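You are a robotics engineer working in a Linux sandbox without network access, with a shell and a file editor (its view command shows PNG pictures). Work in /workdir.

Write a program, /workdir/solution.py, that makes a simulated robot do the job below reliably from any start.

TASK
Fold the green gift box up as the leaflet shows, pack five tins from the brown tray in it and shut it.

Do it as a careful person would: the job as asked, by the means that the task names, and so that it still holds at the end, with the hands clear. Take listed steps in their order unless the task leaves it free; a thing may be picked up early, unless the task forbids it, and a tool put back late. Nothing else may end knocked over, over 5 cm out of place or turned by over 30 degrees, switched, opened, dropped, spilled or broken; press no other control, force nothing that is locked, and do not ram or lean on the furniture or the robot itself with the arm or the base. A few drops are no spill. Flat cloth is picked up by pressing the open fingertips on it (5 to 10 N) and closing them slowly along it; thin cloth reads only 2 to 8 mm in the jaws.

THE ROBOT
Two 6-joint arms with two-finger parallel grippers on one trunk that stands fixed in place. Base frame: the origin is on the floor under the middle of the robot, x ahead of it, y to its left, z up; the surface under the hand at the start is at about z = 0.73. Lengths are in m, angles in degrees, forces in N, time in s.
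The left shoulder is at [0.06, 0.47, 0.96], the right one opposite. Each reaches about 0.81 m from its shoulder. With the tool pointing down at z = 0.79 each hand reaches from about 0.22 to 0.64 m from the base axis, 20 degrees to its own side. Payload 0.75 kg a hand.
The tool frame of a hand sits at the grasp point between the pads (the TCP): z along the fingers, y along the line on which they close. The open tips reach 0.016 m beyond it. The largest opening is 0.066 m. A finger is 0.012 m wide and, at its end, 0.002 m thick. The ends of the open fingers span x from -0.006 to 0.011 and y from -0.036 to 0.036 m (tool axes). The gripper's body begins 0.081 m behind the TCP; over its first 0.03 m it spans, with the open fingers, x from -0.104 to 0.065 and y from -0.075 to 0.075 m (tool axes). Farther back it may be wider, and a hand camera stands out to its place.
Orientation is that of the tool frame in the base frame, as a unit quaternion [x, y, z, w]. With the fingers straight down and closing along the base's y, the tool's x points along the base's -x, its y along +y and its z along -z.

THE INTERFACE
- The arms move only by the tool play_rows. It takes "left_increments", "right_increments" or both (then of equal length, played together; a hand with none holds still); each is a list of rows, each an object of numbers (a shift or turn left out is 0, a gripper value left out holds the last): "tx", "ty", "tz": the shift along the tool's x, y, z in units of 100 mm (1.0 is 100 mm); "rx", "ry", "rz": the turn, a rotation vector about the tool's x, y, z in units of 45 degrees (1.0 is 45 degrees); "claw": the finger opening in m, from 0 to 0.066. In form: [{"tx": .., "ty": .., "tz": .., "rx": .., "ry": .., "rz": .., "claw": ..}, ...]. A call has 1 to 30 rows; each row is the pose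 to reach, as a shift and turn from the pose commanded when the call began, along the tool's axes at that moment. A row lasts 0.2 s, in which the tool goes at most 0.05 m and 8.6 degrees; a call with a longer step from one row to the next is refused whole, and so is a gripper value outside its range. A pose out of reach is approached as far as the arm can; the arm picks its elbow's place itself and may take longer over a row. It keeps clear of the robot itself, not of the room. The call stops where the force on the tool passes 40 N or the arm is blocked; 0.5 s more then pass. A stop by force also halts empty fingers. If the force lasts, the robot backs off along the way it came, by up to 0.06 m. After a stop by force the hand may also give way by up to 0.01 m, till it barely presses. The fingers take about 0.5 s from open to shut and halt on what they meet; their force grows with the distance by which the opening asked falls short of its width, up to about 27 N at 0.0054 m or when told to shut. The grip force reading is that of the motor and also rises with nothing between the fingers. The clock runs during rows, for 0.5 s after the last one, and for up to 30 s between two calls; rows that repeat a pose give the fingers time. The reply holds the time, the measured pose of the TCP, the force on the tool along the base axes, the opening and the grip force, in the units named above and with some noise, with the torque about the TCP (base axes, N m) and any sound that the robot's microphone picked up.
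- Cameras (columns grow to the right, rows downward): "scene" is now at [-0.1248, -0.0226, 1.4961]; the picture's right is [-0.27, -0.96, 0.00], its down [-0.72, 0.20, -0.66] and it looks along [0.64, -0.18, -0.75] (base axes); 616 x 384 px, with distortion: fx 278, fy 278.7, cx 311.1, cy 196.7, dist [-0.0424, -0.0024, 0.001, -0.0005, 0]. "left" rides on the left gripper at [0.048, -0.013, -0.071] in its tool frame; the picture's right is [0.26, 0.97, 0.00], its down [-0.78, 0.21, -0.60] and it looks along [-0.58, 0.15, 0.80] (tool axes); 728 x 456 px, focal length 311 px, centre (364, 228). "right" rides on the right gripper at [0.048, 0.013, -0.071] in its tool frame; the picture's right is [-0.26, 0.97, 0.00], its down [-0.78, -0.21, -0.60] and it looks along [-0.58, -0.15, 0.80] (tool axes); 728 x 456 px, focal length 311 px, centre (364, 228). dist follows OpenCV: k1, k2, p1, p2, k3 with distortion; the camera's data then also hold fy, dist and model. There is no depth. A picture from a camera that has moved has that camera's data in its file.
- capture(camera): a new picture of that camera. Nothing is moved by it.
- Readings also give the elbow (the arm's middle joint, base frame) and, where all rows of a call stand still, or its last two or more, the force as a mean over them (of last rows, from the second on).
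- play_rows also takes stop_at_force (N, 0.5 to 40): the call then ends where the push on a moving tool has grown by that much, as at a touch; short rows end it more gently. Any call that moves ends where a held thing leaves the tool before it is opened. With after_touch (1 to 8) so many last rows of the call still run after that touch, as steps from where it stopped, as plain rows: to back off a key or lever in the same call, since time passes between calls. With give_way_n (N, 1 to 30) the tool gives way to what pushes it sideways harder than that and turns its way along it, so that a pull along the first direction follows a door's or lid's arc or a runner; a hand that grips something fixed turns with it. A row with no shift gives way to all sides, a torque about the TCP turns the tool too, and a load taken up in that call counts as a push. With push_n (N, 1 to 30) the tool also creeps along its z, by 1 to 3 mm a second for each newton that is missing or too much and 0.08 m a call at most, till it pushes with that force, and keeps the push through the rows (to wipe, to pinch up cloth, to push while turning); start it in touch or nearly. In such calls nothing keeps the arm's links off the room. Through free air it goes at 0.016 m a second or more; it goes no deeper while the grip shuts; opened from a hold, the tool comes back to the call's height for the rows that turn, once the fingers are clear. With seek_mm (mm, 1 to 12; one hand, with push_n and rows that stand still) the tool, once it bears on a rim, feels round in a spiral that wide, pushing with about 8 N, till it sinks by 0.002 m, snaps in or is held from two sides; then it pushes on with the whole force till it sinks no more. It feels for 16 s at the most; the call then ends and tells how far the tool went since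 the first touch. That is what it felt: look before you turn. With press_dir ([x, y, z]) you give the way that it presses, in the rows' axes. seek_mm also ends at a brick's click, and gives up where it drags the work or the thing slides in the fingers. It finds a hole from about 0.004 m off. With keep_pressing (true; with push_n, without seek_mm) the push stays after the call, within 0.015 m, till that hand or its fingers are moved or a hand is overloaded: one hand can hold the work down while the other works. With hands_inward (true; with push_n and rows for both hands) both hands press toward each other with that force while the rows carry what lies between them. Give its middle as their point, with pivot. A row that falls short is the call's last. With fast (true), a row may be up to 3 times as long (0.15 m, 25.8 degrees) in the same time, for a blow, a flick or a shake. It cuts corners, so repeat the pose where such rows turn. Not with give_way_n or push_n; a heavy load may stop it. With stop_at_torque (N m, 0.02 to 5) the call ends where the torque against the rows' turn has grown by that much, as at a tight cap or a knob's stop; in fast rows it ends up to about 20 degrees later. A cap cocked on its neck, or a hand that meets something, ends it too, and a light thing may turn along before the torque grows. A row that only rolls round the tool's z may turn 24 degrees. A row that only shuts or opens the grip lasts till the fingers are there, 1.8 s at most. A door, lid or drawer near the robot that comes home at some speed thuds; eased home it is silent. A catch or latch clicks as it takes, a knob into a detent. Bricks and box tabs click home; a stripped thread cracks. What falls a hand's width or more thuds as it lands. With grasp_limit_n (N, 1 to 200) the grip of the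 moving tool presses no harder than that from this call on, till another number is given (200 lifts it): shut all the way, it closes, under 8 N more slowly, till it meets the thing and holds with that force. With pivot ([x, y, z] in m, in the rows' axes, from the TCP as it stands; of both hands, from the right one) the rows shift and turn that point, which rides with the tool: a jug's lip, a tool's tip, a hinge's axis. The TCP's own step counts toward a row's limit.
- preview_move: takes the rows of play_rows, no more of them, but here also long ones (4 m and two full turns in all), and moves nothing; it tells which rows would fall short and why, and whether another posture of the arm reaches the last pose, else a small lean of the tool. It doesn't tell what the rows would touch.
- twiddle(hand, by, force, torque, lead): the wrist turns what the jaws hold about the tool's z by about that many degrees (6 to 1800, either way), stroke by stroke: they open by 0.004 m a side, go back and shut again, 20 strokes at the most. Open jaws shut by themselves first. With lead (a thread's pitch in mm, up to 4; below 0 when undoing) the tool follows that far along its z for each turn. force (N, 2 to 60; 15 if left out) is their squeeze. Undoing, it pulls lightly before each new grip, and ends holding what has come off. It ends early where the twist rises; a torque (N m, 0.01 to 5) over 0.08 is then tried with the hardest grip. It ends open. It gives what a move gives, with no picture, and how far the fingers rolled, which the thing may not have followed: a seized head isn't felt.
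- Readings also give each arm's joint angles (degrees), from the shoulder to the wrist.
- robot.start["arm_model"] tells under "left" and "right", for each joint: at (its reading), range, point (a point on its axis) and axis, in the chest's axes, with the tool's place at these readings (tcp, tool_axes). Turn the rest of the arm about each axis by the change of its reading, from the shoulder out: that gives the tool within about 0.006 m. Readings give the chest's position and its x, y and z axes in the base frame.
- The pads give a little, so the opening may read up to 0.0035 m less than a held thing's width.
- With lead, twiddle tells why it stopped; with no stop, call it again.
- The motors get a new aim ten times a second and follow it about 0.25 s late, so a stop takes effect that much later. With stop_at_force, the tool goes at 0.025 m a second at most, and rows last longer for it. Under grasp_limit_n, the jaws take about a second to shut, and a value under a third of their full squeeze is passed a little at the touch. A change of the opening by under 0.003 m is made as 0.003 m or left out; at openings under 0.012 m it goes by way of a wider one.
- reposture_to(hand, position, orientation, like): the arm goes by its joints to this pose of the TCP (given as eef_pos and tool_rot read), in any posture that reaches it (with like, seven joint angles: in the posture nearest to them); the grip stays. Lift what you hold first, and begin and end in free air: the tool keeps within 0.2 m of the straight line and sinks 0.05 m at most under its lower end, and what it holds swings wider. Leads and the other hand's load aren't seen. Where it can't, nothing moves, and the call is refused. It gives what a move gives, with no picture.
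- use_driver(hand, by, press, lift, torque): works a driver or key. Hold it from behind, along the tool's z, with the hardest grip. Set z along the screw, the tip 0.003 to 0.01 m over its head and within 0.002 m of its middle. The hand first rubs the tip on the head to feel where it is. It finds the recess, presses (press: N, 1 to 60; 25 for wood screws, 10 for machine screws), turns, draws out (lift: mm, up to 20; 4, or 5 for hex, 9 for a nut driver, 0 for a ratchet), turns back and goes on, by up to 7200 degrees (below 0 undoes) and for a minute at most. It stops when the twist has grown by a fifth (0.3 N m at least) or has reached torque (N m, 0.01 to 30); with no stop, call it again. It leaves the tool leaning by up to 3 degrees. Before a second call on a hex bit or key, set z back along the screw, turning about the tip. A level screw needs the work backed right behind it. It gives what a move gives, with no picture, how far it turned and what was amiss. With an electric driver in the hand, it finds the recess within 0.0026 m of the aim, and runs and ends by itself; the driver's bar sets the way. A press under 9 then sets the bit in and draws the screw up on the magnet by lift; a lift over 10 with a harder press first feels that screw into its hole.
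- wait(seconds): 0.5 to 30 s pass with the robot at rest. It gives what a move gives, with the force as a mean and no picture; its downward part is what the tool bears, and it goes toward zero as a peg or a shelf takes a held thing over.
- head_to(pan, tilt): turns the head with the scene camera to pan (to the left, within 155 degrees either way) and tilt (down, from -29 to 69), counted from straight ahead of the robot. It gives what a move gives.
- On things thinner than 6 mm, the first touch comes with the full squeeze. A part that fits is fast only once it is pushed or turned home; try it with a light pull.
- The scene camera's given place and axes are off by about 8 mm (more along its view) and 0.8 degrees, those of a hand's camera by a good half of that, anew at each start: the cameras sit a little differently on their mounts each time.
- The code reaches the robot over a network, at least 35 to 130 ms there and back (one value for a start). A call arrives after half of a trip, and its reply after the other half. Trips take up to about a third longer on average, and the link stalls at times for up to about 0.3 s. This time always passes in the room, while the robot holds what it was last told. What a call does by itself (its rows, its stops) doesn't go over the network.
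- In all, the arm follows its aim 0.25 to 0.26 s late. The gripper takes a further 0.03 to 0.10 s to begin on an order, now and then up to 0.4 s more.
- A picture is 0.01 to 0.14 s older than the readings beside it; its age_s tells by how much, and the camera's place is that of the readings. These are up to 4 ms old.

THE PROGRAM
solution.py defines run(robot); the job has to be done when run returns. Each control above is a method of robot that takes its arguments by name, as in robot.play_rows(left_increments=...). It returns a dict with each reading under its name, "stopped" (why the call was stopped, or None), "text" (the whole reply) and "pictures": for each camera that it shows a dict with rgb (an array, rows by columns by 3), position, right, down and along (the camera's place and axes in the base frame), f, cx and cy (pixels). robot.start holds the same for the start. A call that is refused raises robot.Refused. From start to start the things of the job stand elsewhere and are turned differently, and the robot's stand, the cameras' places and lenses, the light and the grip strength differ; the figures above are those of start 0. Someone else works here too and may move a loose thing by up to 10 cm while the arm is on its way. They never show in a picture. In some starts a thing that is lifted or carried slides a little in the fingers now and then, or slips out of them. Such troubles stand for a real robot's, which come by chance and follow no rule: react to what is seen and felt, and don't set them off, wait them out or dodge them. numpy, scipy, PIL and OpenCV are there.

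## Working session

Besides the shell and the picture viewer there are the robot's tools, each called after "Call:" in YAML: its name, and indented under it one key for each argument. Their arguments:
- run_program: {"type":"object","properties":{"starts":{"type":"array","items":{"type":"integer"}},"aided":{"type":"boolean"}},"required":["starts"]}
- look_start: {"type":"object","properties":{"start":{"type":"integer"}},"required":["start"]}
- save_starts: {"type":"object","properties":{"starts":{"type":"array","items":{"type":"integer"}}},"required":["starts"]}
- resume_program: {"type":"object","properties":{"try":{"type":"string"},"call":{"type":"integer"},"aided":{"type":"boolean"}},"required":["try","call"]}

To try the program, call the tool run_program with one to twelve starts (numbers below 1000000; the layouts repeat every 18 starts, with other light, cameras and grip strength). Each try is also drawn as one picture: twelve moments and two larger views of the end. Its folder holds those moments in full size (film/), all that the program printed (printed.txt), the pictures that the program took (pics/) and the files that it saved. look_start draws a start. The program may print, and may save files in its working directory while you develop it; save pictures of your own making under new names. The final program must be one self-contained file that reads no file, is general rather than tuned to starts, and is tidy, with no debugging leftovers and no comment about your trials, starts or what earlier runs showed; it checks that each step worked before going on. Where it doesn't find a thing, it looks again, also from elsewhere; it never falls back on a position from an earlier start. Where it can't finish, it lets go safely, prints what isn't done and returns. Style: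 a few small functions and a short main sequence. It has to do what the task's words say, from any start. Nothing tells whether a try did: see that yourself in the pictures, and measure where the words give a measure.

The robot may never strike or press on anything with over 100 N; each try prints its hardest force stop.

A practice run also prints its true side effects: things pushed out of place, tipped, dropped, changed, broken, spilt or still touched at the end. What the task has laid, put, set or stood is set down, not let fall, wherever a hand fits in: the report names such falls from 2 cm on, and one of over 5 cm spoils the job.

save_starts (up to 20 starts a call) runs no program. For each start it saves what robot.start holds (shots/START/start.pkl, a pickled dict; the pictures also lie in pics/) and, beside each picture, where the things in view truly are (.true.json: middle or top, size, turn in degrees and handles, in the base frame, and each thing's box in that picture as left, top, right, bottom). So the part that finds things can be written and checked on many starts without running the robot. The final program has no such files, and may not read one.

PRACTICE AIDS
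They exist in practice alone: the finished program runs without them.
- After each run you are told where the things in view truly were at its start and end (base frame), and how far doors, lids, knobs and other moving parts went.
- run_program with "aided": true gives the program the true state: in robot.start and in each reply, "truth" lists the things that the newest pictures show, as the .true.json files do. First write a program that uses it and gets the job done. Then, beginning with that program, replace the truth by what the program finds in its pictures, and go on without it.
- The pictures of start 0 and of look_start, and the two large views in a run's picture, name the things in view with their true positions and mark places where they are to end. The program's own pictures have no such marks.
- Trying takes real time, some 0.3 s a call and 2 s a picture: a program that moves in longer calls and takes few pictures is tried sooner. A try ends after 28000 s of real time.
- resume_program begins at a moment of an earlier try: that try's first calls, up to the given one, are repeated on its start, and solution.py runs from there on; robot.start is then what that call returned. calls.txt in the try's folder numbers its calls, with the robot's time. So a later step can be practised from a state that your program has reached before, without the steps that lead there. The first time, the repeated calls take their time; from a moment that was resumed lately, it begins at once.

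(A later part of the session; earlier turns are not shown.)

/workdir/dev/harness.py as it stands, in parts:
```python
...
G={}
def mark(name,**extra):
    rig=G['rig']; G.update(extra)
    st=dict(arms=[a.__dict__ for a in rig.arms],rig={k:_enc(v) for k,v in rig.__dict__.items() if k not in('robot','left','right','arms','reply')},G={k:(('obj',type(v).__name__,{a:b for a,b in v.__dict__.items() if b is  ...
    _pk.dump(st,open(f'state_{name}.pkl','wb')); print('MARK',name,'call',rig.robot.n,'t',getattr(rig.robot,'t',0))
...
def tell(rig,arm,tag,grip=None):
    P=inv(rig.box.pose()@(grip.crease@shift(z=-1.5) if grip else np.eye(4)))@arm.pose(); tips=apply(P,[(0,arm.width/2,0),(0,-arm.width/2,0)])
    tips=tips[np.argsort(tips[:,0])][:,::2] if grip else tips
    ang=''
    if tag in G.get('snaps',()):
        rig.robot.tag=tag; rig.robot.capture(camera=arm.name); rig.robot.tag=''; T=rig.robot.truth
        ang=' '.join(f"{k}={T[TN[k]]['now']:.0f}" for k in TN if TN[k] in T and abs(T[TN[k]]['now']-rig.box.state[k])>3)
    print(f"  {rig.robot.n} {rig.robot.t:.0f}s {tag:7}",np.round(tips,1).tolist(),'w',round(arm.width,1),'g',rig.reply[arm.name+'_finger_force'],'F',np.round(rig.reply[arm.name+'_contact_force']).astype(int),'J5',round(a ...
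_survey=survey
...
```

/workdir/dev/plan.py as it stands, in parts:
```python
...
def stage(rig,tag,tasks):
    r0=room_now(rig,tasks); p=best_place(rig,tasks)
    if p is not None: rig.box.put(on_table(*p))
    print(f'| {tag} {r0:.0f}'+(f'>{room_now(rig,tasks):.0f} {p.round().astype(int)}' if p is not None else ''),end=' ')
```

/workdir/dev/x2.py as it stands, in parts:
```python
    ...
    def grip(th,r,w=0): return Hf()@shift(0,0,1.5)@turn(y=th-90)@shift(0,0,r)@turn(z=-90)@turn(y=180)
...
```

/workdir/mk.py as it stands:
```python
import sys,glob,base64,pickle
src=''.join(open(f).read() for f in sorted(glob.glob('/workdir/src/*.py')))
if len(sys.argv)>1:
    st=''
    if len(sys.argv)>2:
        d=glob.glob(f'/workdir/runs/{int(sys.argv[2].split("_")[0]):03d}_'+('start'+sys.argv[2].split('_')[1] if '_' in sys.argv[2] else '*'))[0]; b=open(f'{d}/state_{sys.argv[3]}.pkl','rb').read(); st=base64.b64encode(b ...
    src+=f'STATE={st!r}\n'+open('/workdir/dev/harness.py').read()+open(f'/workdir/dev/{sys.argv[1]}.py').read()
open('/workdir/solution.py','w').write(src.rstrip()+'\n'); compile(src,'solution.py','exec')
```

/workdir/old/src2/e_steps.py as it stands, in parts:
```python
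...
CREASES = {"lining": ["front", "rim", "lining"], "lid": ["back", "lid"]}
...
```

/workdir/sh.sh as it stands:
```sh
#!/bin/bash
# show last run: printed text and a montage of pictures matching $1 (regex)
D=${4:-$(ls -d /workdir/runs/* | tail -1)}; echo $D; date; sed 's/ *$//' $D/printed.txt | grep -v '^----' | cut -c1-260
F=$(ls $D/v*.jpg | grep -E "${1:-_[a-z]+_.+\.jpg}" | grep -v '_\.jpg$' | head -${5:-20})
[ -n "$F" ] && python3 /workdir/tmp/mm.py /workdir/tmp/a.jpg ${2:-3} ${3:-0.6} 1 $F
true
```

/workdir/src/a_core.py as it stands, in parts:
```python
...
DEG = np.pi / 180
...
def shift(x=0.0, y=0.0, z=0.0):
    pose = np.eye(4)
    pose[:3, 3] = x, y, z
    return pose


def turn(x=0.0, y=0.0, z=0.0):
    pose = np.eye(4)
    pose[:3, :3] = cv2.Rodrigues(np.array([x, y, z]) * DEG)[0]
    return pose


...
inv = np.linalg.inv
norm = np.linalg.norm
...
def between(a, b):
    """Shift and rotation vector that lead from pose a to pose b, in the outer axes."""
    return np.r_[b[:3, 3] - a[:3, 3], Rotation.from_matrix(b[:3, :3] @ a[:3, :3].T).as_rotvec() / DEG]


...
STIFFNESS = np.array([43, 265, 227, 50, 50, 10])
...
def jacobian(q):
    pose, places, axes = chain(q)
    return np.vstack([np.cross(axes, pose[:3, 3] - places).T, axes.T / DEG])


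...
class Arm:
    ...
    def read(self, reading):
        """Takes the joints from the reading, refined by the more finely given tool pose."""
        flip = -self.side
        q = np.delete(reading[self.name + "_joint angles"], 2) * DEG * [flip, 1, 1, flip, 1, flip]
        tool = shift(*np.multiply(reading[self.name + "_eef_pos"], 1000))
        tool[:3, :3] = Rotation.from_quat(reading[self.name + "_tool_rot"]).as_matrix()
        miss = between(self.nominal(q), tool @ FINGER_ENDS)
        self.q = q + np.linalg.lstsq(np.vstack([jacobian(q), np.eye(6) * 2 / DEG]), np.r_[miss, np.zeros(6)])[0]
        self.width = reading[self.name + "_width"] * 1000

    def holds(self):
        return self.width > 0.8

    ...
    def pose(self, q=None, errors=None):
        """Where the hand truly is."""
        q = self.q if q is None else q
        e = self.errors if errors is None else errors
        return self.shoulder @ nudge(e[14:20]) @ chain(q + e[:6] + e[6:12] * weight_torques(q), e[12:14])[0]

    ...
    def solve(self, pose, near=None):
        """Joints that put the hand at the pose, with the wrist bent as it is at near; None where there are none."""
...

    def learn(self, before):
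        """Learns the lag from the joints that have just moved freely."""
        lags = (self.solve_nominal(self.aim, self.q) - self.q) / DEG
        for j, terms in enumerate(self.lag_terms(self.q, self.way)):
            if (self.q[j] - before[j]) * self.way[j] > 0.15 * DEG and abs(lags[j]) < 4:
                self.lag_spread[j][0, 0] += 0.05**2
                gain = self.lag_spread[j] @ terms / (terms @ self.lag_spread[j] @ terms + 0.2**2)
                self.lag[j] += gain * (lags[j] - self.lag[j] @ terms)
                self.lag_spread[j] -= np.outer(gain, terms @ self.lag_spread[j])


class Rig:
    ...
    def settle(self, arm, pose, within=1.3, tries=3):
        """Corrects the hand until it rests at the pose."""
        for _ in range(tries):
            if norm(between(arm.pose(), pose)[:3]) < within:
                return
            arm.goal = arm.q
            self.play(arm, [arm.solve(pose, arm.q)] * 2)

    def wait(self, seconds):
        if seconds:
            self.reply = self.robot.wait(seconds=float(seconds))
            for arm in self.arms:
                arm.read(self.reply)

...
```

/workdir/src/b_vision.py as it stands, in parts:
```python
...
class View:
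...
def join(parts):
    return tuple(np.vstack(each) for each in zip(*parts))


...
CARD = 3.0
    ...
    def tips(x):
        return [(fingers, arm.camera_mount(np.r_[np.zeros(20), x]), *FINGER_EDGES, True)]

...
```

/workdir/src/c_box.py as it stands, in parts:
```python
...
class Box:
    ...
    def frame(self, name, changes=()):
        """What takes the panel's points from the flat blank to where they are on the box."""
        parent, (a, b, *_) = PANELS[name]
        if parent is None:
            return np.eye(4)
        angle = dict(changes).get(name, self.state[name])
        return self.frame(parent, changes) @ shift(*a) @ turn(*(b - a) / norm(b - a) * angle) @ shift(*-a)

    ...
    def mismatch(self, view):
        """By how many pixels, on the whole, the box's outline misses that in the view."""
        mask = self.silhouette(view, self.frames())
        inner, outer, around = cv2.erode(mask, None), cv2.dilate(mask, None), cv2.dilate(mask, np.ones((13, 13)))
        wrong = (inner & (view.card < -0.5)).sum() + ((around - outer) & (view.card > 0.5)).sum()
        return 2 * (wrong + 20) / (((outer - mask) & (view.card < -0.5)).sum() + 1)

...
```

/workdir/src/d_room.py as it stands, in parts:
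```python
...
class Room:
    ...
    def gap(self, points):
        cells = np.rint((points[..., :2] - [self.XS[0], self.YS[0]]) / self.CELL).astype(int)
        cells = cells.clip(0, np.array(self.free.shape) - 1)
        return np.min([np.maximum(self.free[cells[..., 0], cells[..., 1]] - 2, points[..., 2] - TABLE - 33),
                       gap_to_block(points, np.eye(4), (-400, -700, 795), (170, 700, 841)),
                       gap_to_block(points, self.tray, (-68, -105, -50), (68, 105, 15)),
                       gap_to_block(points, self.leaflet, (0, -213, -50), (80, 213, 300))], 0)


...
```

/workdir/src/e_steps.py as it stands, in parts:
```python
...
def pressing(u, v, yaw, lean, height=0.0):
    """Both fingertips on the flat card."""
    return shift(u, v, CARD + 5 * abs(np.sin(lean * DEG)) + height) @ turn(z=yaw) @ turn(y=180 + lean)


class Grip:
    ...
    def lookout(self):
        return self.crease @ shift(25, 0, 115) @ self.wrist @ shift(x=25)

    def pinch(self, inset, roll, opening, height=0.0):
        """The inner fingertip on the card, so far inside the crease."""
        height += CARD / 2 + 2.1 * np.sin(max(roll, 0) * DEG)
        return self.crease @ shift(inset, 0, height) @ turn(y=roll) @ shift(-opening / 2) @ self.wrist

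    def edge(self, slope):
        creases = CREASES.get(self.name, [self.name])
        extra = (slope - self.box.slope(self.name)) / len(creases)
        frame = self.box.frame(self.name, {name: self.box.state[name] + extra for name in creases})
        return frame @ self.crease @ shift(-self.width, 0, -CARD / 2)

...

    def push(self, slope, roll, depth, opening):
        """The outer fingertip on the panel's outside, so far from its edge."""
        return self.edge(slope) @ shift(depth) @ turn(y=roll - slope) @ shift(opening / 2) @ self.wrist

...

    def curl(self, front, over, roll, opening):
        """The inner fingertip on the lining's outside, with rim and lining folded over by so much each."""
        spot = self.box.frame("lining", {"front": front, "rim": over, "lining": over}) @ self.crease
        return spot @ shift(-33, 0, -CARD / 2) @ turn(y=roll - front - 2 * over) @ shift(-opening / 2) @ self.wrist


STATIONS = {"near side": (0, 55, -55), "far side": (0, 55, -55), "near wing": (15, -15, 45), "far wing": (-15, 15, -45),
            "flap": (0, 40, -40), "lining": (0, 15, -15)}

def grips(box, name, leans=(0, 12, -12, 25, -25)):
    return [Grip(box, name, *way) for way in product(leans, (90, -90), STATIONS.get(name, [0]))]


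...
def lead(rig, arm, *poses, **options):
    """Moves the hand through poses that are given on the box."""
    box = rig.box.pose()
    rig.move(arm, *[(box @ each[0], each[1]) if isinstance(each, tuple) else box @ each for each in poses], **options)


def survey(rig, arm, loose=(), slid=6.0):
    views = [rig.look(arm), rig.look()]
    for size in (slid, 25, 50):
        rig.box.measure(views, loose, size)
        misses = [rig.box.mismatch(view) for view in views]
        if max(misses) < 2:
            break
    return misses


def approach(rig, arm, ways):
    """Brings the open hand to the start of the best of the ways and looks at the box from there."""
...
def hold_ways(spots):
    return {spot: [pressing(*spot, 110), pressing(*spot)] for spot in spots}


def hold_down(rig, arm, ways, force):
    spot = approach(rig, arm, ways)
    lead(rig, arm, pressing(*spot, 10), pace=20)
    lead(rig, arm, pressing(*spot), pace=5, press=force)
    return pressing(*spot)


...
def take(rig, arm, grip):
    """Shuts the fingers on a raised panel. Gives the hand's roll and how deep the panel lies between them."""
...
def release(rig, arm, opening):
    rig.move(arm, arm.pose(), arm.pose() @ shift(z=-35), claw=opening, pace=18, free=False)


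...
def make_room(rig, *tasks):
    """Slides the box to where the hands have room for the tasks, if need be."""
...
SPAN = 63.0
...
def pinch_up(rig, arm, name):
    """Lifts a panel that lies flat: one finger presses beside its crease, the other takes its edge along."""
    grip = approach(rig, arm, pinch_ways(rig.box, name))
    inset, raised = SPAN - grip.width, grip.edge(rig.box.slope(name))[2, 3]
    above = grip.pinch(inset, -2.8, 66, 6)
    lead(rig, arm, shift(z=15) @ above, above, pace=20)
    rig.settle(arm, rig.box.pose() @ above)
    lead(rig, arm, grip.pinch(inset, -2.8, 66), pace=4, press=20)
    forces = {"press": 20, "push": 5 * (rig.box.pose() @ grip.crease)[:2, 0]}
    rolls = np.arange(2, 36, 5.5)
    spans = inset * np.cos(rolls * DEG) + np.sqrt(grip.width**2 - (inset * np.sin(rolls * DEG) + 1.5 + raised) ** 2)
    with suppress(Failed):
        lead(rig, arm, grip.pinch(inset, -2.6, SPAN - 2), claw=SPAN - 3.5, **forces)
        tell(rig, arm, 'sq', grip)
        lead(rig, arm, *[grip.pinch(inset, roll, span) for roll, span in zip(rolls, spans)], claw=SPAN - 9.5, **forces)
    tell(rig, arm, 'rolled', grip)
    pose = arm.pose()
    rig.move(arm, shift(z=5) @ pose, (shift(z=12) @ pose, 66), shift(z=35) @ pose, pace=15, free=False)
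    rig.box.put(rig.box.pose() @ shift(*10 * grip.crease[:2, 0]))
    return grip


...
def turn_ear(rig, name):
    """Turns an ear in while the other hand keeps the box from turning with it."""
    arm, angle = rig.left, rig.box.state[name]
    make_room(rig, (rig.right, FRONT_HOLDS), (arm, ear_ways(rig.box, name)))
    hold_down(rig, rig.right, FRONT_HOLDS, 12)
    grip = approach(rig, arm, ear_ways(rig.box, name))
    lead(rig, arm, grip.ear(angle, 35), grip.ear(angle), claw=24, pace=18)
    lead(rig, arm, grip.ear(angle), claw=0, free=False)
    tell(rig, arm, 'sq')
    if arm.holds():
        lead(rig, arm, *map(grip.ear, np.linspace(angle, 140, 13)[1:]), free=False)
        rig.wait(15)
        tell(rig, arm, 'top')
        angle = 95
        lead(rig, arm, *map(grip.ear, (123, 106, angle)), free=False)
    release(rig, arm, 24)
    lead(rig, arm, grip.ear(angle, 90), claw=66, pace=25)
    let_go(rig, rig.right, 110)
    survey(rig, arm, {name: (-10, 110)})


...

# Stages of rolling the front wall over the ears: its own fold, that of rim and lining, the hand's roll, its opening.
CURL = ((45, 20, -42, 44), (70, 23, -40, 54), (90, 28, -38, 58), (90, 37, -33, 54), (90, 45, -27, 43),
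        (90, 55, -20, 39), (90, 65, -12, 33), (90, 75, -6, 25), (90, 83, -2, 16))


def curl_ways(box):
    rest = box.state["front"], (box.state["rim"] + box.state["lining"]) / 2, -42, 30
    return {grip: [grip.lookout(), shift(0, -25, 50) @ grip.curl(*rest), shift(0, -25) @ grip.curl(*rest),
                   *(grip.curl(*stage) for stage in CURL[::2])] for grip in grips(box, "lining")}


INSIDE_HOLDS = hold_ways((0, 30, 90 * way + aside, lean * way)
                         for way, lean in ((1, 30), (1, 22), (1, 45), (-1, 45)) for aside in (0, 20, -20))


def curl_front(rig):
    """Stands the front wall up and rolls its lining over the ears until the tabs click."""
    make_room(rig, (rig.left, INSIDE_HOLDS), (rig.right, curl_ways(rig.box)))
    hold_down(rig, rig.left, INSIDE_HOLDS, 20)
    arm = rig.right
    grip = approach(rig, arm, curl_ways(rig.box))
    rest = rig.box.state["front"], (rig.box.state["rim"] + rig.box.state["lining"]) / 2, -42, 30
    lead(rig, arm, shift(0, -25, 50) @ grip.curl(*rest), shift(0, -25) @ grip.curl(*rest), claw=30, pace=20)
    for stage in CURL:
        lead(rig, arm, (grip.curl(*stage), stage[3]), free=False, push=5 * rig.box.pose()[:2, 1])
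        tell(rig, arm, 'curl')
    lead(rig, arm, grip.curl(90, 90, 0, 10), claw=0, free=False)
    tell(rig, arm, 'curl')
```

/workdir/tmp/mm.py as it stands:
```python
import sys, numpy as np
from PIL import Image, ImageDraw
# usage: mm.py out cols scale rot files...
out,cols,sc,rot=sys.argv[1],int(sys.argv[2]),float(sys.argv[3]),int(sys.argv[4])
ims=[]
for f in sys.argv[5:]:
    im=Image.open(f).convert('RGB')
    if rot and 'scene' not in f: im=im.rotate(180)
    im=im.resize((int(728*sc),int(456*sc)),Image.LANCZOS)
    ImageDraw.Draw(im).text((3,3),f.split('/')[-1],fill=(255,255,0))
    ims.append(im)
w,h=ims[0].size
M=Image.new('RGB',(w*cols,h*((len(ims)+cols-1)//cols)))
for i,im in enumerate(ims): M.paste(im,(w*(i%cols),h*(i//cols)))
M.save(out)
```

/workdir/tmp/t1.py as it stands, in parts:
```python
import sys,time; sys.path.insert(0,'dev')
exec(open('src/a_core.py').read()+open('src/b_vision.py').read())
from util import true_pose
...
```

View /workdir/tmp/a.jpg

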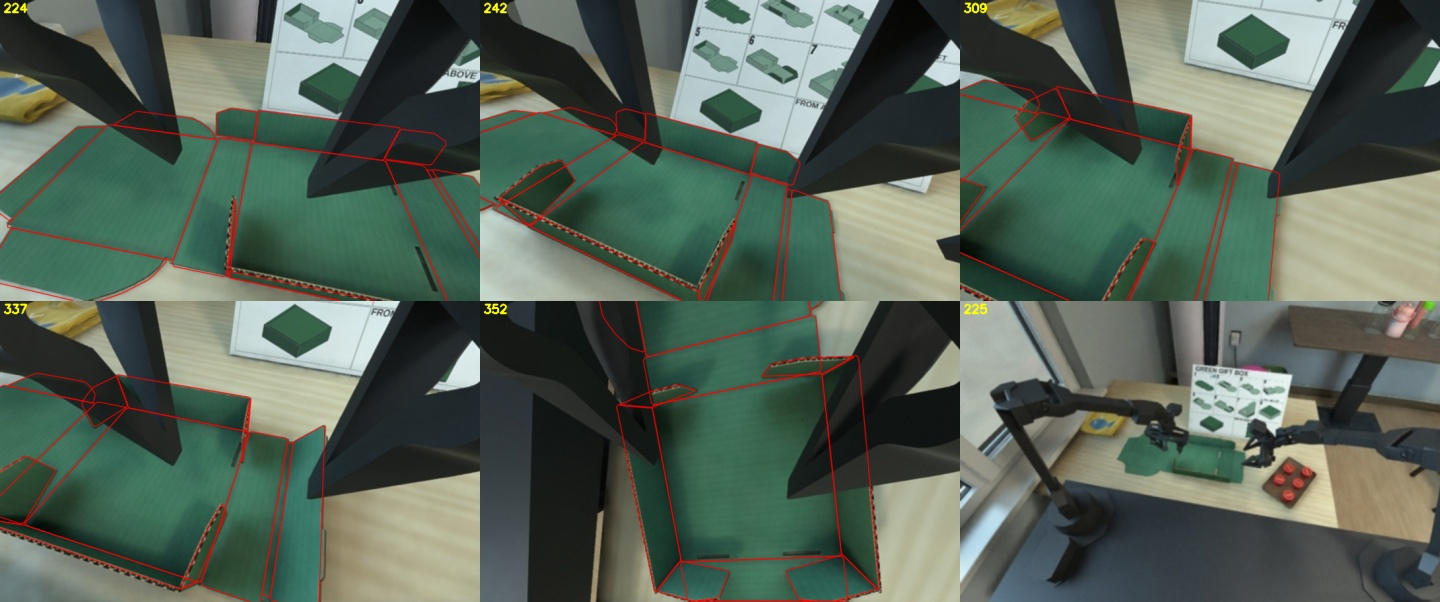

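```bash
cd /workdir && python3 - <<'E'
s=open('src/a_core.py').read()
s=s.replace('''"_width"] * 1000
''','''"_width"] * 1000
        self.force = np.array(reading[self.name + "_contact_force"])
''')
open('src/a_core.py','w').write(s)
s=open('src/c_box.py').read()
s=s.replace('''        wrong = (inner & (view.card < -0.5)).sum() + ((around - outer) & (view.card > 0.5)).sum()
        return 2 * (wrong + 20) / (((outer - mask) & (view.card < -0.5)).sum() + 1)''','''        bare = cv2.morphologyEx(view.card, cv2.MORPH_CLOSE, np.ones((7, 7))) < -0.5
        wrong = (inner & bare).sum() + ((around - outer) & (view.card > 0.5)).sum()
        return 2 * (wrong + 10) / (((outer - mask) & bare).sum() + 10)''')
open('src/c_box.py','w').write(s)
s=open('src/e_steps.py').read()
s=s.replace('''def hold_down(rig, arm, ways, force):
    spot = approach(rig, arm, ways)
    lead(rig, arm, pressing(*spot, 10), pace=20)
    lead(rig, arm, pressing(*spot), pace=5, press=force)
    return pressing(*spot)
''','''def bear_on(rig, arm, pose, force):
    """Presses down at the pose, less hard if the reading comes near the robot's limit. Gives the force used."""
    for _ in range(3):
        lead(rig, arm, pose, pace=5, press=force)
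        if norm(arm.force) < 30:
            break
        force *= 25 / norm(arm.force)
    return force


def hold_down(rig, arm, ways, force):
    spot = approach(rig, arm, ways)
    lead(rig, arm, pressing(*spot, 10), claw=20, pace=20)
    bear_on(rig, arm, pressing(*spot), force)
    return pressing(*spot)
''')
a=s.index('    above = grip.pinch(inset, -2.8'); b=s.index("    tell(rig, arm, 'rolled'")
s=s[:a]+'''    above = grip.pinch(inset, -2.1, 66, 6)
    lead(rig, arm, shift(z=15) @ above, above, claw=66, pace=20)
    rig.settle(arm, rig.box.pose() @ above)
    forces = {"press": bear_on(rig, arm, grip.pinch(inset, -2.1, 66), 26), "push": 5 * (rig.box.pose() @ grip.crease)[:2, 0]}
    rolls = np.array([1, 6, 12, 18, 24, 30, 35])
    spans = inset * np.cos(rolls * DEG) + np.sqrt(grip.width**2 - (inset * np.sin(rolls * DEG) + 1.5 + raised) ** 2)
    with suppress(Failed):
        lead(rig, arm, grip.pinch(inset, -2.1, SPAN - 2), claw=SPAN - 3.5, **forces)
        tell(rig, arm, 'sq', grip)
        lead(rig, arm, *[(grip.pinch(inset, roll, span), SPAN - 6.6 - 3.1 * (roll > 15)) for roll, span in zip(rolls, spans)],
             pace=12, **forces)
'''+s[b:]
s=s.replace('''        lead(rig, arm, *map(grip.ear, (123, 106, angle)), free=False)
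''','''        lead(rig, arm, *map(grip.ear, (123, 106, angle)), free=False)
        rig.box.state[name] = 82 if arm.holds() else 40
''').replace("survey(rig, arm, {name: (-10, 110)})","survey(rig, arm, {name: (rig.box.state[name] - 30, 100)})")
open('src/e_steps.py','w').write(s)
E
cat > dev/x10.py <<'E'
def experiment(rig):
    G['snaps']=('rolled','over','top','curl')
    curl_front(rig); mark('curl')
E
python3 mk.py x10 28 lining
```

```text
resume 028_start15 340
```

```bash
cd /workdir && tail -2 runs/028_start15/calls.txt; grep -n "590.2" runs/028_start15/calls.txt
```

```text
355 617.2 s play_rows
356 618.3 s play_rows
336:336 590.2 s play_rows
```

Call:
resume_program:
  try: "028_start15"
  call: 340
  aided: true

```text
start 15: the program ran to its end; ended at 617 s after 15 calls; force stops 1, the hardest at 40 N; side effects: tea box is still touched; picture: runs/029_start15/film.png
truly, at the start (base frame, m): green gift box middle [0.392, 0.157, 0.731], turned -4.0 degrees; tin middle [0.371, -0.242, 0.749], turned 58.0 degrees; green gift box inside top [0.392, 0.159, 0.733], turned -4.0 degrees; tin middle [0.374, -0.171, 0.749], turned 83.0 degrees; tin middle [0.435, -0.209, 0.749], turned 33.0 degrees; tin middle [0.311, -0.203, 0.749], turned 108.0 degrees; tin middle [0.432, -0.281, 0.749], turned 8.0 degrees; brown tray middle [0.388, -0.216, 0.737], turned 58.0 degrees; green gift box front wall middle [0.383, 0.041, 0.731], turned to -0.0 degrees (shut 90.0, open 0.0); green gift box wall top middle [0.381, 0.012, 0.731], turned to -0.0 degrees (shut 90.0, open 0.0); green gift box left front ear middle [0.272, 0.048, 0.731], turned to -0.0 degrees (shut 90.0, open 0.0); green gift box inner wall middle [0.379, -0.015, 0.731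], turned to 0.0 degrees (shut 90.0, open 0.0); green gift box left side middle [0.28, 0.165, 0.731], turned to 0.0 degrees (shut 90.0, open 0.0); green gift box right front ear middle [0.495, 0.032, 0.731], turned to -0.0 degrees (shut 90.0, open 0.0); green gift box right side middle [0.503, 0.149, 0.731], turned to 0.0 degrees (shut 90.0, open 0.0); green gift box back wall middle [0.4, 0.274, 0.731], turned to -0.0 degrees (shut 90.0, open 0.0)
truly, at the end (base frame, m): green gift box middle [0.314, 0.091, 0.731], turned 19.0 degrees; tin middle [0.371, -0.242, 0.749], turned 58.0 degrees; green gift box inside top [0.313, 0.092, 0.733], turned 19.0 degrees; tin middle [0.374, -0.171, 0.749], turned 83.0 degrees; tin middle [0.435, -0.209, 0.749], turned 33.0 degrees; tin middle [0.311, -0.203, 0.749], turned 108.0 degrees; tin middle [0.432, -0.281, 0.749], turned 8.0 degrees; green gift box back wall middle [0.276, 0.201, 0.731], turned to 0.0 degrees (shut 90.0, open 0.0); green gift box right back ear middle [0.344, 0.201, 0.761], turned to 76.9 degrees (shut 90.0, open 0.0); green gift box left back ear middle [0.225, 0.157, 0.76], turned to 83.3 degrees (shut 90.0, open 0.0); green gift box right side middle [0.4, 0.12, 0.756], turned to 79.4 degrees (shut 90.0, open 0.0); green gift box left side middle [0.228, 0.062, 0.756], turned to 81.4 degrees (shut 90.0, open 0.0); green gift box right front ear middle [0.403, 0.024, 0.761], turned to 82.6 degrees (shut 90.0, open 0.0); green gift box left front ear middle [0.285, -0.016, 0.761], turned to 82.4 degrees (shut 90.0, open 0.0); green gift box front wall middle [0.351, -0.02, 0.732], turned to 0.0 degrees (shut 90.0, open 0.0); green gift box lid middle [0.241, 0.307, 0.731], turned to -0.0 degrees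 (shut 90.0, open 0.0)
truly, parts that move: green gift box front wall turns from 90 (shut) to 0 (open) degrees: -0 at the start, -2.4 to 10.2 on the way, 0 at the end; green gift box wall top turns from 90 (shut) to 0 (open) degrees: -0 at the start, -0.1 to 25.3 on the way, 10 at the end; green gift box left front ear turns from 90 (shut) to 0 (open) degrees: -0 at the start, -3.8 to 139.6 on the way, 82.4 at the end; green gift box inner wall turns from 90 (shut) to 0 (open) degrees: 0 at the start, 0 to 93.3 on the way, 47.2 at the end; green gift box left side turns from 90 (shut) to 0 (open) degrees: 0 at the start, 0 to 137.2 on the way, 81.4 at the end; green gift box right front ear turns from 90 (shut) to 0 (open) degrees: -0 at the start, -0.7 to 139.5 on the way, 82.6 at the end; green gift box right side turns from 90 (shut) to 0 (open) degrees: 0 at the start, 0 to 133.6 on the way, 79.4 at the end; green gift box back wall turns from 90 (shut) to 0 (open) degrees: -0 at the start, -1 to 4.2 on the way, 0 at the end
                                                                                                                                                                                                                                                                                                                                                                                                                                                                                                                                                                                                                                                                                                                                                                                                                                                                                                                                                                                                                                                                                                                                                                                                                                                                                                                                                                                                        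                                                                                                                                                                                                                                                                                                                                                                                                                                                                                                                                                                                                                                                                                                                                                                                                                                                                                                                                                                                                                                                                                                                                                                                          .
```

```bash
cd /workdir && ./sh.sh 'top|over|curl' 4 0.45
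```

```text
/workdir/runs/029_start15
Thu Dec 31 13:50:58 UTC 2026
SLIDE [320.4 249.3   2.6] -> [315.   87.5  20. ]
 choose left 2  room 25.0 [-0. 52. 63.]
 343 see [320.  250.6   2.7] err [-5.  -2.4  0.7] mis [0.1 0.1]
  344 600s in      [[-9.8, 31.2], [7.1, 34.2]] w 17.2 g 0.1 F [ 2 -1  3] J5 55
 350 see [310.8  89.2  19.4] err [-2.2 -2.8  0.4] mis [0.1 0.1]
 choose left 8 (0, 30, 70, 45) room 18.0 [-82.  34. -58.]
 353 see [310.4  89.4  19.5] err [-2.6 -2.6  0.5] mis [1.  0.2]
EXC run:1228 > experiment:1275 > curl_front:1141 > hold_down:936 > bear_on:926 > lead:896 > move:264 > _traced:1214 > play:245 <run_path>.Failed: the left arm was stopped: stopped in row 2 (left hand): the force on the tool passed its limit at 40 N (the readin
                                                                                                                                                                                                                                                                    
```

```bash
cd /workdir && python3 - <<'E'
s=open('src/e_steps.py').read()
a=s.index('    for _ in range(3):\n        lead(rig, arm, pose, pace=5, press=force)'); b=s.index('def hold_down')
s=s[:a]+'''    used = min(force, 8)
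    while True:
        lead(rig, arm, pose, pace=5, press=used)
        tell(rig, arm, f'bear{used:.0f}')
        more = min(force - used, (29 - norm(arm.force)) / 1.5)
        if more < 2:
            return used
        used += more


'''+s[b:]
open('src/e_steps.py','w').write(s)
E
python3 mk.py x10 28 lining
```

```text
resume 028_start15 340
```

Call:
resume_program:
  try: "028_start15"
  call: 340
  aided: true

```text
start 15: the program ran to its end; ended at 642 s after 43 calls; force stops 0; side effects: tea box is still touched; tea box left front ear is still touched; picture: runs/030_start15/film.png
truly, at the start (base frame, m): green gift box middle [0.392, 0.157, 0.731], turned -4.0 degrees; tin middle [0.371, -0.242, 0.749], turned 58.0 degrees; green gift box inside top [0.392, 0.159, 0.733], turned -4.0 degrees; tin middle [0.374, -0.171, 0.749], turned 83.0 degrees; tin middle [0.435, -0.209, 0.749], turned 33.0 degrees; tin middle [0.311, -0.203, 0.749], turned 108.0 degrees; tin middle [0.432, -0.281, 0.749], turned 8.0 degrees; brown tray middle [0.388, -0.216, 0.737], turned 58.0 degrees; green gift box front wall middle [0.383, 0.041, 0.731], turned to -0.0 degrees (shut 90.0, open 0.0); green gift box wall top middle [0.381, 0.012, 0.731], turned to -0.0 degrees (shut 90.0, open 0.0); green gift box left front ear middle [0.272, 0.048, 0.731], turned to -0.0 degrees (shut 90.0, open 0.0); green gift box inner wall middle [0.379, -0.015, 0.731], turned to 0.0 degrees (shut 90.0, open 0.0); green gift box left side middle [0.28, 0.165, 0.731], turned to 0.0 degrees (shut 90.0, open 0.0); green gift box right front ear middle [0.495, 0.032, 0.731], turned to -0.0 degrees (shut 90.0, open 0.0); green gift box right side middle [0.503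, 0.149, 0.731], turned to 0.0 degrees (shut 90.0, open 0.0); green gift box back wall middle [0.4, 0.274, 0.731], turned to -0.0 degrees (shut 90.0, open 0.0)
truly, at the end (base frame, m): green gift box middle [0.313, 0.089, 0.731], turned 19.0 degrees; tin middle [0.371, -0.242, 0.749], turned 57.0 degrees; green gift box inside top [0.313, 0.09, 0.733], turned 19.0 degrees; tin middle [0.373, -0.167, 0.749], turned 84.0 degrees; tin middle [0.435, -0.209, 0.749], turned 32.0 degrees; tin middle [0.311, -0.203, 0.749], turned 107.0 degrees; green gift box left front ear middle [0.285, -0.012, 0.759], turned to 93.8 degrees (shut 90.0, open 0.0); green gift box front wall middle [0.351, -0.022, 0.732], turned to 0.0 degrees (shut 90.0, open 0.0); green gift box back wall middle [0.275, 0.199, 0.731], turned to 0.0 degrees (shut 90.0, open 0.0); green gift box wall top middle [0.361, -0.049, 0.732], turned to 8.4 degrees (shut 90.0, open 0.0); green gift box right back ear middle [0.344, 0.199, 0.761], turned to 77.6 degrees (shut 90.0, open 0.0); green gift box left back ear middle [0.226, 0.155, 0.759], turned to 83.3 degrees (shut 90.0, open 0.0); green gift box inner wall middle [0.365, -0.062, 0.755], turned to 54.9 degrees (shut 90.0, open 0.0); green gift box right front ear middle [0.403, 0.022, 0.762], turned to 82.6 degrees (shut 90.0, open 0.0); green gift box right side middle [0.4, 0.118, 0.756], turned to 79.1 degrees (shut 90.0, open 0.0); green gift box left side middle [0.23, 0.06, 0.757], turned to 85.0 degrees (shut 90.0, open 0.0)
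truly, parts that move: green gift box front wall turns from 90 (shut) to 0 (open) degrees: -0 at the start, -0 to 11.1 on the way, 0 at the end; green gift box wall top turns from 90 (shut) to 0 (open) degrees: -0 at the start, -0 to 21.1 on the way, 8.4 at the end; green gift box left front ear turns from 90 (shut) to 0 (open) degrees: -0 at the start, -0 to 110.5 on the way, 93.8 at the end; green gift box inner wall turns from 90 (shut) to 0 (open) degrees: 0 at the start, 0 to 94 on the way, 54.9 at the end; green gift box left side turns from 90 (shut) to 0 (open) degrees: 0 at the start, 0 to 85 on the way, 85 at the end; green gift box right front ear turns from 90 (shut) to 0 (open) degrees: -0 at the start, -0 to 82.6 on the way, 82.6 at the end; green gift box right side turns from 90 (shut) to 0 (open) degrees: 0 at the start, 0 to 79.6 on the way, 79.1 at the end; green gift box back wall turns from 90 (shut) to 0 (open) degrees: -0 at the start, -0 to 0.2 on the way, 0 at the end
                                                                                                                                                                                                                                                                                                                                                                                                                                                                                                                                                                                                                                                                                                                                                                                                                                                                                                                                                                                                                                                                                                                                                                                                                                                                                                                                                                                                                                               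                                                                                                                                                                                                                                                                                                                                                                                                                                                                                                                                                                                                                                                                                                                                                                                                                                                                                                                                                                                                                                                                                                                                                   .
```

```bash
cd /workdir && ./sh.sh 'top|over|curl' 4 0.45
```

```text
/workdir/runs/030_start15
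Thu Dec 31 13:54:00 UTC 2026
SLIDE [320.4 249.3   2.6] -> [315.   87.5  20. ]
 choose left 2  room 25.0 [-0. 52. 63.]
 343 see [320.  250.7   2.6] err [-5.  -2.3  0.6] mis [0.1 0.1]
  344 600s in      [[-9.6, 31.0], [7.3, 34.0]] w 17.2 g 0.1 F [ 2 -1  3] J5 55
 350 see [309.6  87.6  19.6] err [-2.4 -2.4  0.6] mis [0.1 0.1]
 choose left 8 (0, 30, 70, 45) room 18.0 [-83.  34. -58.]
 353 see [309.2  87.7  19.7] err [-2.8 -2.3  0.7] mis [0.8 0.2]
  355 617s bear8   [[-10.6, 37.3, 6.4], [8.3, 30.3, 6.5]] w 20.2 g 0.0 F [-7  8 20] J5 35
  356 617s bear12  [[-10.5, 37.0, 6.5], [8.5, 30.1, 6.6]] w 20.2 g 0.1 F [-7  6 21] J5 35
  357 618s bear16  [[-10.4, 36.8, 6.3], [8.6, 29.8, 6.5]] w 20.2 g 0.3 F [-3  7 26] J5 35
 choose right 16  room 12.0 [-10.  54.  48.]
 360 see [310.3  87.   19.6] err [-2.7 -2.   0.6] mis [0.1 0.2] far back ear=85/78
      CHEAT [310.2  86.7  19.6]
  365 630s curl    [[-29.0, -119.2, 73.9], [-27.9, -150.5, 45.0]] w 42.7 g 0.7 F [ 1 -2 -8] J5 34 front=7 rim=15 lining=68
  367 632s curl    [[-27.1, -84.6, 81.6], [-25.9, -124.5, 47.9]] w 52.2 g 1.1 F [ -4 -10   2] J5 30 front=11 rim=21 lining=94
  369 634s curl    [[-33.9, -43.6, 75.2], [-32.0, -87.1, 41.1]] w 55.3 g 0.2 F [-4 -6  4] J5 27 lining=55 near front ear=94
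  371 635s curl    [[-33.5, -36.6, 65.8], [-31.9, -82.9, 35.5]] w 55.3 g 0.0 F [-4 -8  4] J5 26 near front ear=98
  373 636s curl    [[-33.2, -35.1, 55.7], [-31.6, -73.6, 35.8]] w 43.3 g 0.1 F [-5 -9  3] J5 27 near front ear=108
  375 637s curl    [[-32.6, -34.7, 43.4], [-31.0, -71.6, 29.6]] w 39.4 g 0.2 F [ -6 -10   2] J5 31 near front ear=110
  377 638s curl    [[-32.4, -38.7, 32.4], [-31.0, -71.2, 25.2]] w 33.4 g 0.2 F [ -6 -11   2] J5 38 near front ear=110
  379 640s curl    [[-31.1, -46.5, 23.5], [-29.9, -71.7, 20.7]] w 25.4 g 0.4 F [ -6 -12   3] J5 44 near front ear=110
  381 641s curl    [[-30.8, -54.6, 19.1], [-30.0, -71.2, 18.3]] w 16.6 g 0.4 F [ -4 -12   3] J5 48 near front ear=110
  383 642s curl    [[-22.8, -84.0, 14.7], [-22.8, -85.9, 14.7]] w 1.9 g 31.2 F [ -8 -13   6] J5 51 lining=55 near front ear=94
MARK curl call 383 t 641.8
                                                                                                                                                                                                                                                                    
```

View /workdir/tmp/a.jpg

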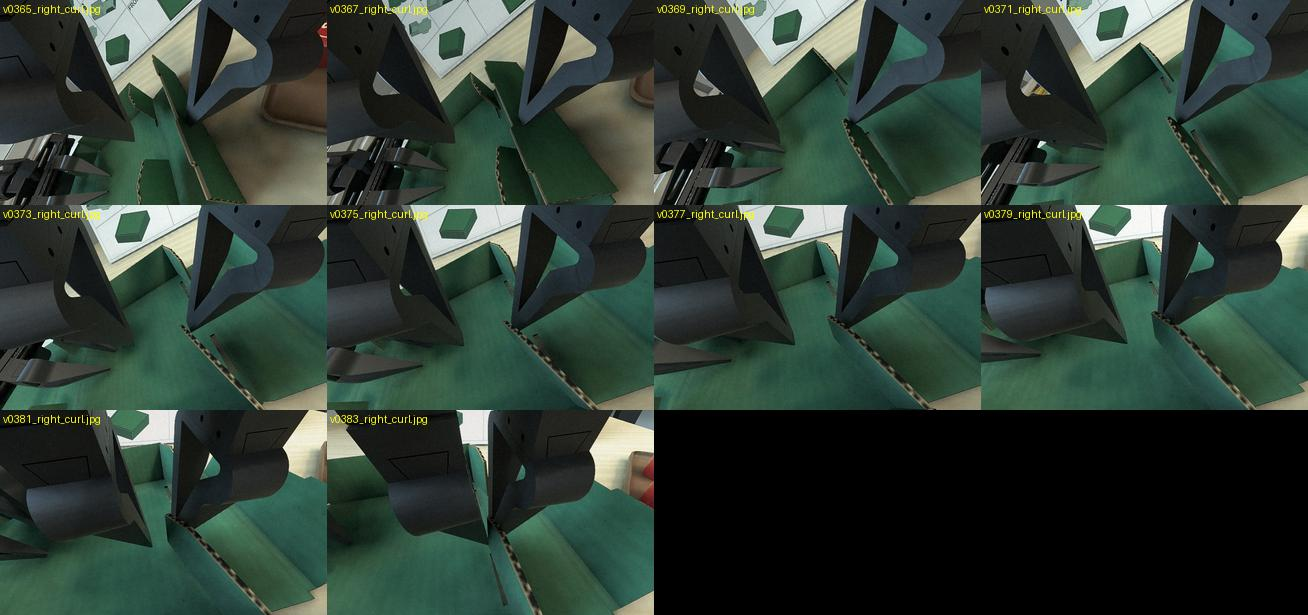

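```bash
cd /workdir && python3 - <<'E'
s=open('src/a_core.py').read()
s=s.replace('''    def learn(self, before):''','''    def wanting(self):
        """The force that would take the hand from where it is to its goal."""
        levers = jacobian(self.q)[:3]
        return np.linalg.solve(levers / STIFFNESS @ levers.T / 1000 + 0.5 * np.eye(3), levers @ (self.goal - self.q))

    def learn(self, before):''')
open('src/a_core.py','w').write(s)
s=open('src/d_room.py').read()
s=s.replace('(68, 105, 15))','(68, 105, 33))')
open('src/d_room.py','w').write(s)
s=open('src/e_steps.py').read()
a=s.index('    def edge(self, slope):'); b=s.index('    def push(self')
s=s[:a]+'''    def edge(self, slope, **folds):
        """The panel's free edge. Of several creases, the one that is folded most is taken to give way."""
        state, creases = {**self.box.state, **folds}, CREASES.get(self.name, [self.name])
        state[max(creases[-2:], key=state.get)] += slope - sum(state[name] for name in creases)
        return self.box.frame(self.name, state) @ self.crease @ shift(-self.width, 0, -CARD / 2)

    def fork(self, slope, roll, depth, opening, **folds):
        """The panel's edge against the outer finger, so deep between the fingers."""
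        return self.edge(slope, **folds) @ turn(y=roll - slope) @ shift(opening / 2 + depth / 10, 0, -depth) @ self.wrist

'''+s[b:]
a=s.index('    def curl(self'); b=s.index('STATIONS =')
s=s[:a]+'''    def curl(self, front, over, roll, opening):
        """The inner fingertip on the lining's outside, with rim and lining folded over by so much together."""
        folds = {"front": front, "rim": min(over, 90), "lining": max(over - 90, 0)}
        spot = self.box.frame("lining", folds) @ self.crease @ shift(-30, 0, -CARD / 2)
        return spot @ turn(y=roll - front - over) @ shift(-opening / 2) @ self.wrist


'''+s[b:]
s=s.replace('''def survey(''','''def follow(rig, arm, *poses):
    """The same against a load, making up step by step for what the soft joints yield."""
    force = np.zeros(3)
    for pose in poses:
        for _ in range(3):
            lead(rig, arm, pose, free=False, push=force[:2], press=-force[2])
            tell(rig, arm, 'f' + str(force.round()))
            force = np.clip(force + arm.wanting(), -10, 10)
            if norm(between(arm.pose(), arm.pose(arm.goal))[:3]) < 5:
                break
        tell(rig, arm, 'curl')


def survey(''')
a=s.index('# Stages of rolling')
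s=s[:a]+'''# Stages of rolling the front wall over the ears: its own fold, that of rim and lining, the hand's roll, its opening.
CURL = ((35, 50, -42, 40), (45, 58, -42, 44), (55, 64, -42, 48), (65, 69, -42, 52), (75, 74, -42, 52), (84, 79, -40, 52),
        (90, 86, -35, 46), (90, 98, -28, 42), (90, 112, -21, 38), (90, 130, -14, 32), (90, 150, -6, 23), (90, 166, -2, 15))
INSIDE_HOLDS = hold_ways((0, 10, 90 * way + aside, lean * way)
                         for way, lean in ((1, 35), (1, 45), (-1, 50)) for aside in (0, 15, -15))


def curl_ways(box):
    return {grip: [grip.lookout(), grip.fork(77, -13, 18, 2), grip.fork(90, 0, 18, 2, front=70),
                   shift(0, -25) @ grip.curl(*CURL[0]), *(grip.curl(*stage) for stage in CURL[1::2])]
            for grip in grips(box, "lining")}


def curl_front(rig):
    """Stands the front wall up and rolls its lining over the ears until the tabs click."""
    arm = rig.right
    make_room(rig, (rig.left, INSIDE_HOLDS), (arm, curl_ways(rig.box)))
    hold_down(rig, rig.left, INSIDE_HOLDS, 18)
    grip = approach(rig, arm, curl_ways(rig.box))
    mark('held')
    take(rig, arm, grip)
    follow(rig, arm, *[grip.fork(80 + front / 7, front / 7 - 10, 18, 2, front=front) for front in (15, 35, 55, 70)])
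    rig.wait(5)
    lead(rig, arm, grip.fork(85, -5, 18, 2, front=35), free=False)
    release(rig, arm, 40)
    rig.box.state["front"] = 33
    survey(rig, arm, {"front": (0, 60)})
    mark('lifted')
    start = shift(0, -25) @ grip.curl(*CURL[0])
    lead(rig, arm, shift(z=40) @ start, start, pace=20)
    follow(rig, arm, *[(grip.curl(*stage), stage[3]) for stage in CURL])
    lead(rig, arm, grip.curl(90, 180, 0, 10), claw=0, free=False)
    tell(rig, arm, 'curl')
    release(rig, arm, 30)
    tell(rig, arm, 'curl')


'''
open('src/e_steps.py','w').write(s)
s=open('dev/harness.py').read()
s=s.replace("    ang=''\n","    ang=''\n    if not grip: tips=np.r_[tips[np.argmax(tips[:,1])],(inv(rig.box.pose())[:3,:3]@between(arm.pose(arm.goal),arm.pose())[:3])].round().astype(int)\n")
s=s.replace("""    print(f"  {rig.robot.n} {rig.robot.t:.0f}s {tag:7}",""","""    if tag=='curl': print('            ',ang); return
    print(f"  {rig.robot.n} {tag:6}",""").replace(",'J5',round(arm.q[4]/DEG),ang)",",ang)")
s=s.replace("""ang=' '.join(f"{k}={T""","""ang=' '.join(f"{''.join(w[0] for w in k.split()) if ' ' in k else k}={T""")
open('dev/harness.py','w').write(s)
E
python3 mk.py x10 28 lining
```

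```text
resume 028_start15 340
```

Call:
resume_program:
  try: "028_start15"
  call: 340
  aided: true

```text
start 15: the program ran to its end; ended at 658 s after 55 calls; force stops 0; side effects: tea box is still touched; tea box front is still touched; tea box inner is still touched; picture: runs/031_start15/film.png
truly, at the start (base frame, m): green gift box middle [0.392, 0.157, 0.731], turned -4.0 degrees; tin middle [0.371, -0.242, 0.749], turned 58.0 degrees; green gift box inside top [0.392, 0.159, 0.733], turned -4.0 degrees; tin middle [0.374, -0.171, 0.749], turned 83.0 degrees; tin middle [0.435, -0.209, 0.749], turned 33.0 degrees; tin middle [0.311, -0.203, 0.749], turned 108.0 degrees; tin middle [0.432, -0.281, 0.749], turned 8.0 degrees; brown tray middle [0.388, -0.216, 0.737], turned 58.0 degrees; green gift box front wall middle [0.383, 0.041, 0.731], turned to -0.0 degrees (shut 90.0, open 0.0); green gift box wall top middle [0.381, 0.012, 0.731], turned to -0.0 degrees (shut 90.0, open 0.0); green gift box left front ear middle [0.272, 0.048, 0.731], turned to -0.0 degrees (shut 90.0, open 0.0); green gift box inner wall middle [0.379, -0.015, 0.731], turned to 0.0 degrees (shut 90.0, open 0.0); green gift box left side middle [0.28, 0.165, 0.731], turned to 0.0 degrees (shut 90.0, open 0.0); green gift box right front ear middle [0.495, 0.032, 0.731], turned to -0.0 degrees (shut 90.0, open 0.0); green gift box right side middle [0.503, 0.149, 0.731], turned to 0.0 degrees (shut 90.0, open 0.0); green gift box back wall middle [0.4, 0.274, 0.731], turned to -0.0 degrees (shut 90.0, open 0.0)
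truly, at the end (base frame, m): green gift box middle [0.395, 0.072, 0.731], turned 32.0 degrees; tin middle [0.371, -0.242, 0.749], turned 58.0 degrees; green gift box inside top [0.394, 0.073, 0.733], turned 32.0 degrees; tin middle [0.374, -0.171, 0.749], turned 83.0 degrees; tin middle [0.435, -0.209, 0.749], turned 33.0 degrees; tin middle [0.311, -0.203, 0.749], turned 108.0 degrees; tin middle [0.432, -0.281, 0.749], turned 8.0 degrees; green gift box wall top middle [0.442, -0.005, 0.785], turned to 16.2 degrees (shut 90.0, open 0.0); green gift box inner wall middle [0.429, 0.017, 0.784], turned to 81.2 degrees (shut 90.0, open 0.0); green gift box front wall middle [0.443, -0.006, 0.757], turned to 90.8 degrees (shut 90.0, open 0.0); green gift box left front ear middle [0.387, -0.035, 0.761], turned to 92.4 degrees (shut 90.0, open 0.0); green gift box right front ear middle [0.493, 0.03, 0.761], turned to 92.4 degrees (shut 90.0, open 0.0); green gift box right side middle [0.472, 0.119, 0.756], turned to 79.6 degrees (shut 90.0, open 0.0); green gift box right back ear middle [0.401, 0.183, 0.761], turned to 83.2 degrees (shut 90.0, open 0.0); green gift box back wall middle [0.334, 0.171, 0.731], turned to 0.0 degrees (shut 90.0, open 0.0); green gift box left side middle [0.317, 0.024, 0.756], turned to 79.7 degrees (shut 90.0, open 0.0)
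truly, parts that move: green gift box front wall turns from 90 (shut) to 0 (open) degrees: -0 at the start, -0 to 91.1 on the way, 90.8 at the end; green gift box wall top turns from 90 (shut) to 0 (open) degrees: -0 at the start, -0 to 18.1 on the way, 16.2 at the end; green gift box left front ear turns from 90 (shut) to 0 (open) degrees: -0 at the start, -0 to 94.1 on the way, 92.4 at the end; green gift box inner wall turns from 90 (shut) to 0 (open) degrees: 0 at the start, 0 to 81.3 on the way, 81.2 at the end; green gift box left side turns from 90 (shut) to 0 (open) degrees: 0 at the start, 0 to 81.4 on the way, 79.7 at the end; green gift box right front ear turns from 90 (shut) to 0 (open) degrees: -0 at the start, -0 to 93.7 on the way, 92.4 at the end; green gift box right side turns from 90 (shut) to 0 (open) degrees: 0 at the start, 0 to 80 on the way, 79.6 at the end; green gift box back wall turns from 90 (shut) to 0 (open) degrees: -0 at the start, -0 to -0 on the way, 0 at the end
                                                                                                                                                                                                                                                                                                                                                                                                                                                                                                                                                                                                                                                                                                                                                                                                                                                                                                                                                                                                                                                                                                                                                                                                                                                                                                                                                                                                                                         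                                                                                                                                                                                                                                                                                                                                                                                                                                                                                                                                                                                                                                                                                                                                                                                                                                                                                                                                                                                                                                                                                                                                                         .
```

```bash
cd /workdir && ./sh.sh 'top|over|curl' 5 0.38
```

```text
/workdir/runs/031_start15
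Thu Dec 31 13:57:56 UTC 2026
SLIDE [320.4 249.3   2.6] -> [395.   69.5  32.5]
 choose left 8  room 22.0 [-16.  47.  81.]
 343 see [320.2 250.9   2.6] err [-4.8 -2.1  0.6] mis [0.2 0.1]
  344 in     [[-9.7, 31.9], [7.3, 34.7]] w 17.2 g 0.1 F [2 0 3]
 350 see [392.3  69.8  32. ] err [-2.7 -2.2  1. ] mis [0.4 0.6]
 choose left 8 (0, 10, -105, -50) room 12.0 [ 81. -25. -57.]
 353 see [392.2  69.5  31.9] err [-2.8 -2.5  0.9] mis [1.6 0.7]
  355 bear8  [-10, 15, 8, 0, 2, 1] w 20.2 g 0.0 F [-4  3 14]
  356 bear17 [-9, 14, 7, 1, 2, 1] w 20.2 g 0.1 F [-3  3 22]
 choose right 28  room 10.0 [-14.  37.  29.]
 359 see [391.1  70.2  31.9] err [-3.9 -1.8  0.9] mis [1.3 0.9]
MARK held call 359 t 620.9
  362 in     [[-27.2, 26.2], [-3.6, 31.7]] w 24.2 g 0.0 F [ 6  6 -8]
  364 f[0. 0. 0.] [-16, -150, 46, -1, -2, -3] w 1.9 g 31.3 F [  3   3 -10]
             front=13 lining=56
  366 f[-0. -0.  2.] [-17, -141, 62, -2, -3, -5] w 1.9 g 31.2 F [  7   6 -10]
  367 f[-0.  0.  4.] [-17, -139, 65, -2, -1, -2] w 1.9 g 31.3 F [  1   0 -11]
             front=34 lining=40
  369 f[0. 1. 4.] [-17, -123, 79, -2, -1, -1] w 1.9 g 30.6 F [  4   3 -12]
             front=56 lining=25
  371 f[1. 2. 4.] [-17, -107, 86, -2, 0, -1] w 1.9 g 31.2 F [ -9 -14  -6]
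             front=72 rim=5 lining=13 nfe=86
 377 see [394.6  69.8  32.5] err [-0.4 -1.2  0.5] mis [3.4 1.1] front=26/36 rim=12/9 lining=54/39 near side=77/80 far side=84/79
      CHEAT [392.2  70.7  32.2]
MARK lifted call 379 t 640.7
  381 f[0. 0. 0.] [-14, -140, 67, 1, -2, -2] w 39.8 g 0.0 F [ 1 -1 -2]
             ns=80
  383 f[-1. -0.  1.] [-13, -124, 77, 2, -2, 2] w 43.7 g 0.1 F [ 5  2 -6]
             front=52 lining=41 ns=80
  385 f[-1. -0.  0.] [-13, -106, 78, 1, -1, 1] w 47.6 g 0.0 F [ 2 -2 -5]
             front=61 lining=49 ns=80
  387 f[-1. -1.  0.] [-15, -93, 76, 0, -3, 0] w 51.6 g 0.1 F [-6 -6  6]
             front=66 rim=15 lining=59 ns=80
  389 f[-1.  0. -0.] [-15, -75, 72, -1, 0, 0] w 51.6 g 0.0 F [-4 -6  5]
             front=78 rim=16 lining=64 ns=80 nfe=87 ffe=86
  391 f[-1.  0. -0.] [-16, -63, 66, -1, 1, 1] w 51.7 g 0.5 F [-4 -7  5]
             front=88 rim=17 lining=66 ns=80 nfe=89 ffe=90
  393 f[-0.  1. -1.] [-15, -57, 60, -1, -1, 3] w 46.0 g 1.4 F [-2 -4 -3]
             front=91 rim=18 lining=72 ns=80 nfe=94 ffe=94
EXC run:1256 > experiment:1305 > curl_front:1174 > follow:910 > lead:902 > move:269 > _traced:1242 > play:250 <run_path>.Failed: the right arm was stopped: stopped in row 2 (right hand): the held thing left the tool; the commanded pose is now the measured one
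                                                                                                                                                                                                                                                                    
```

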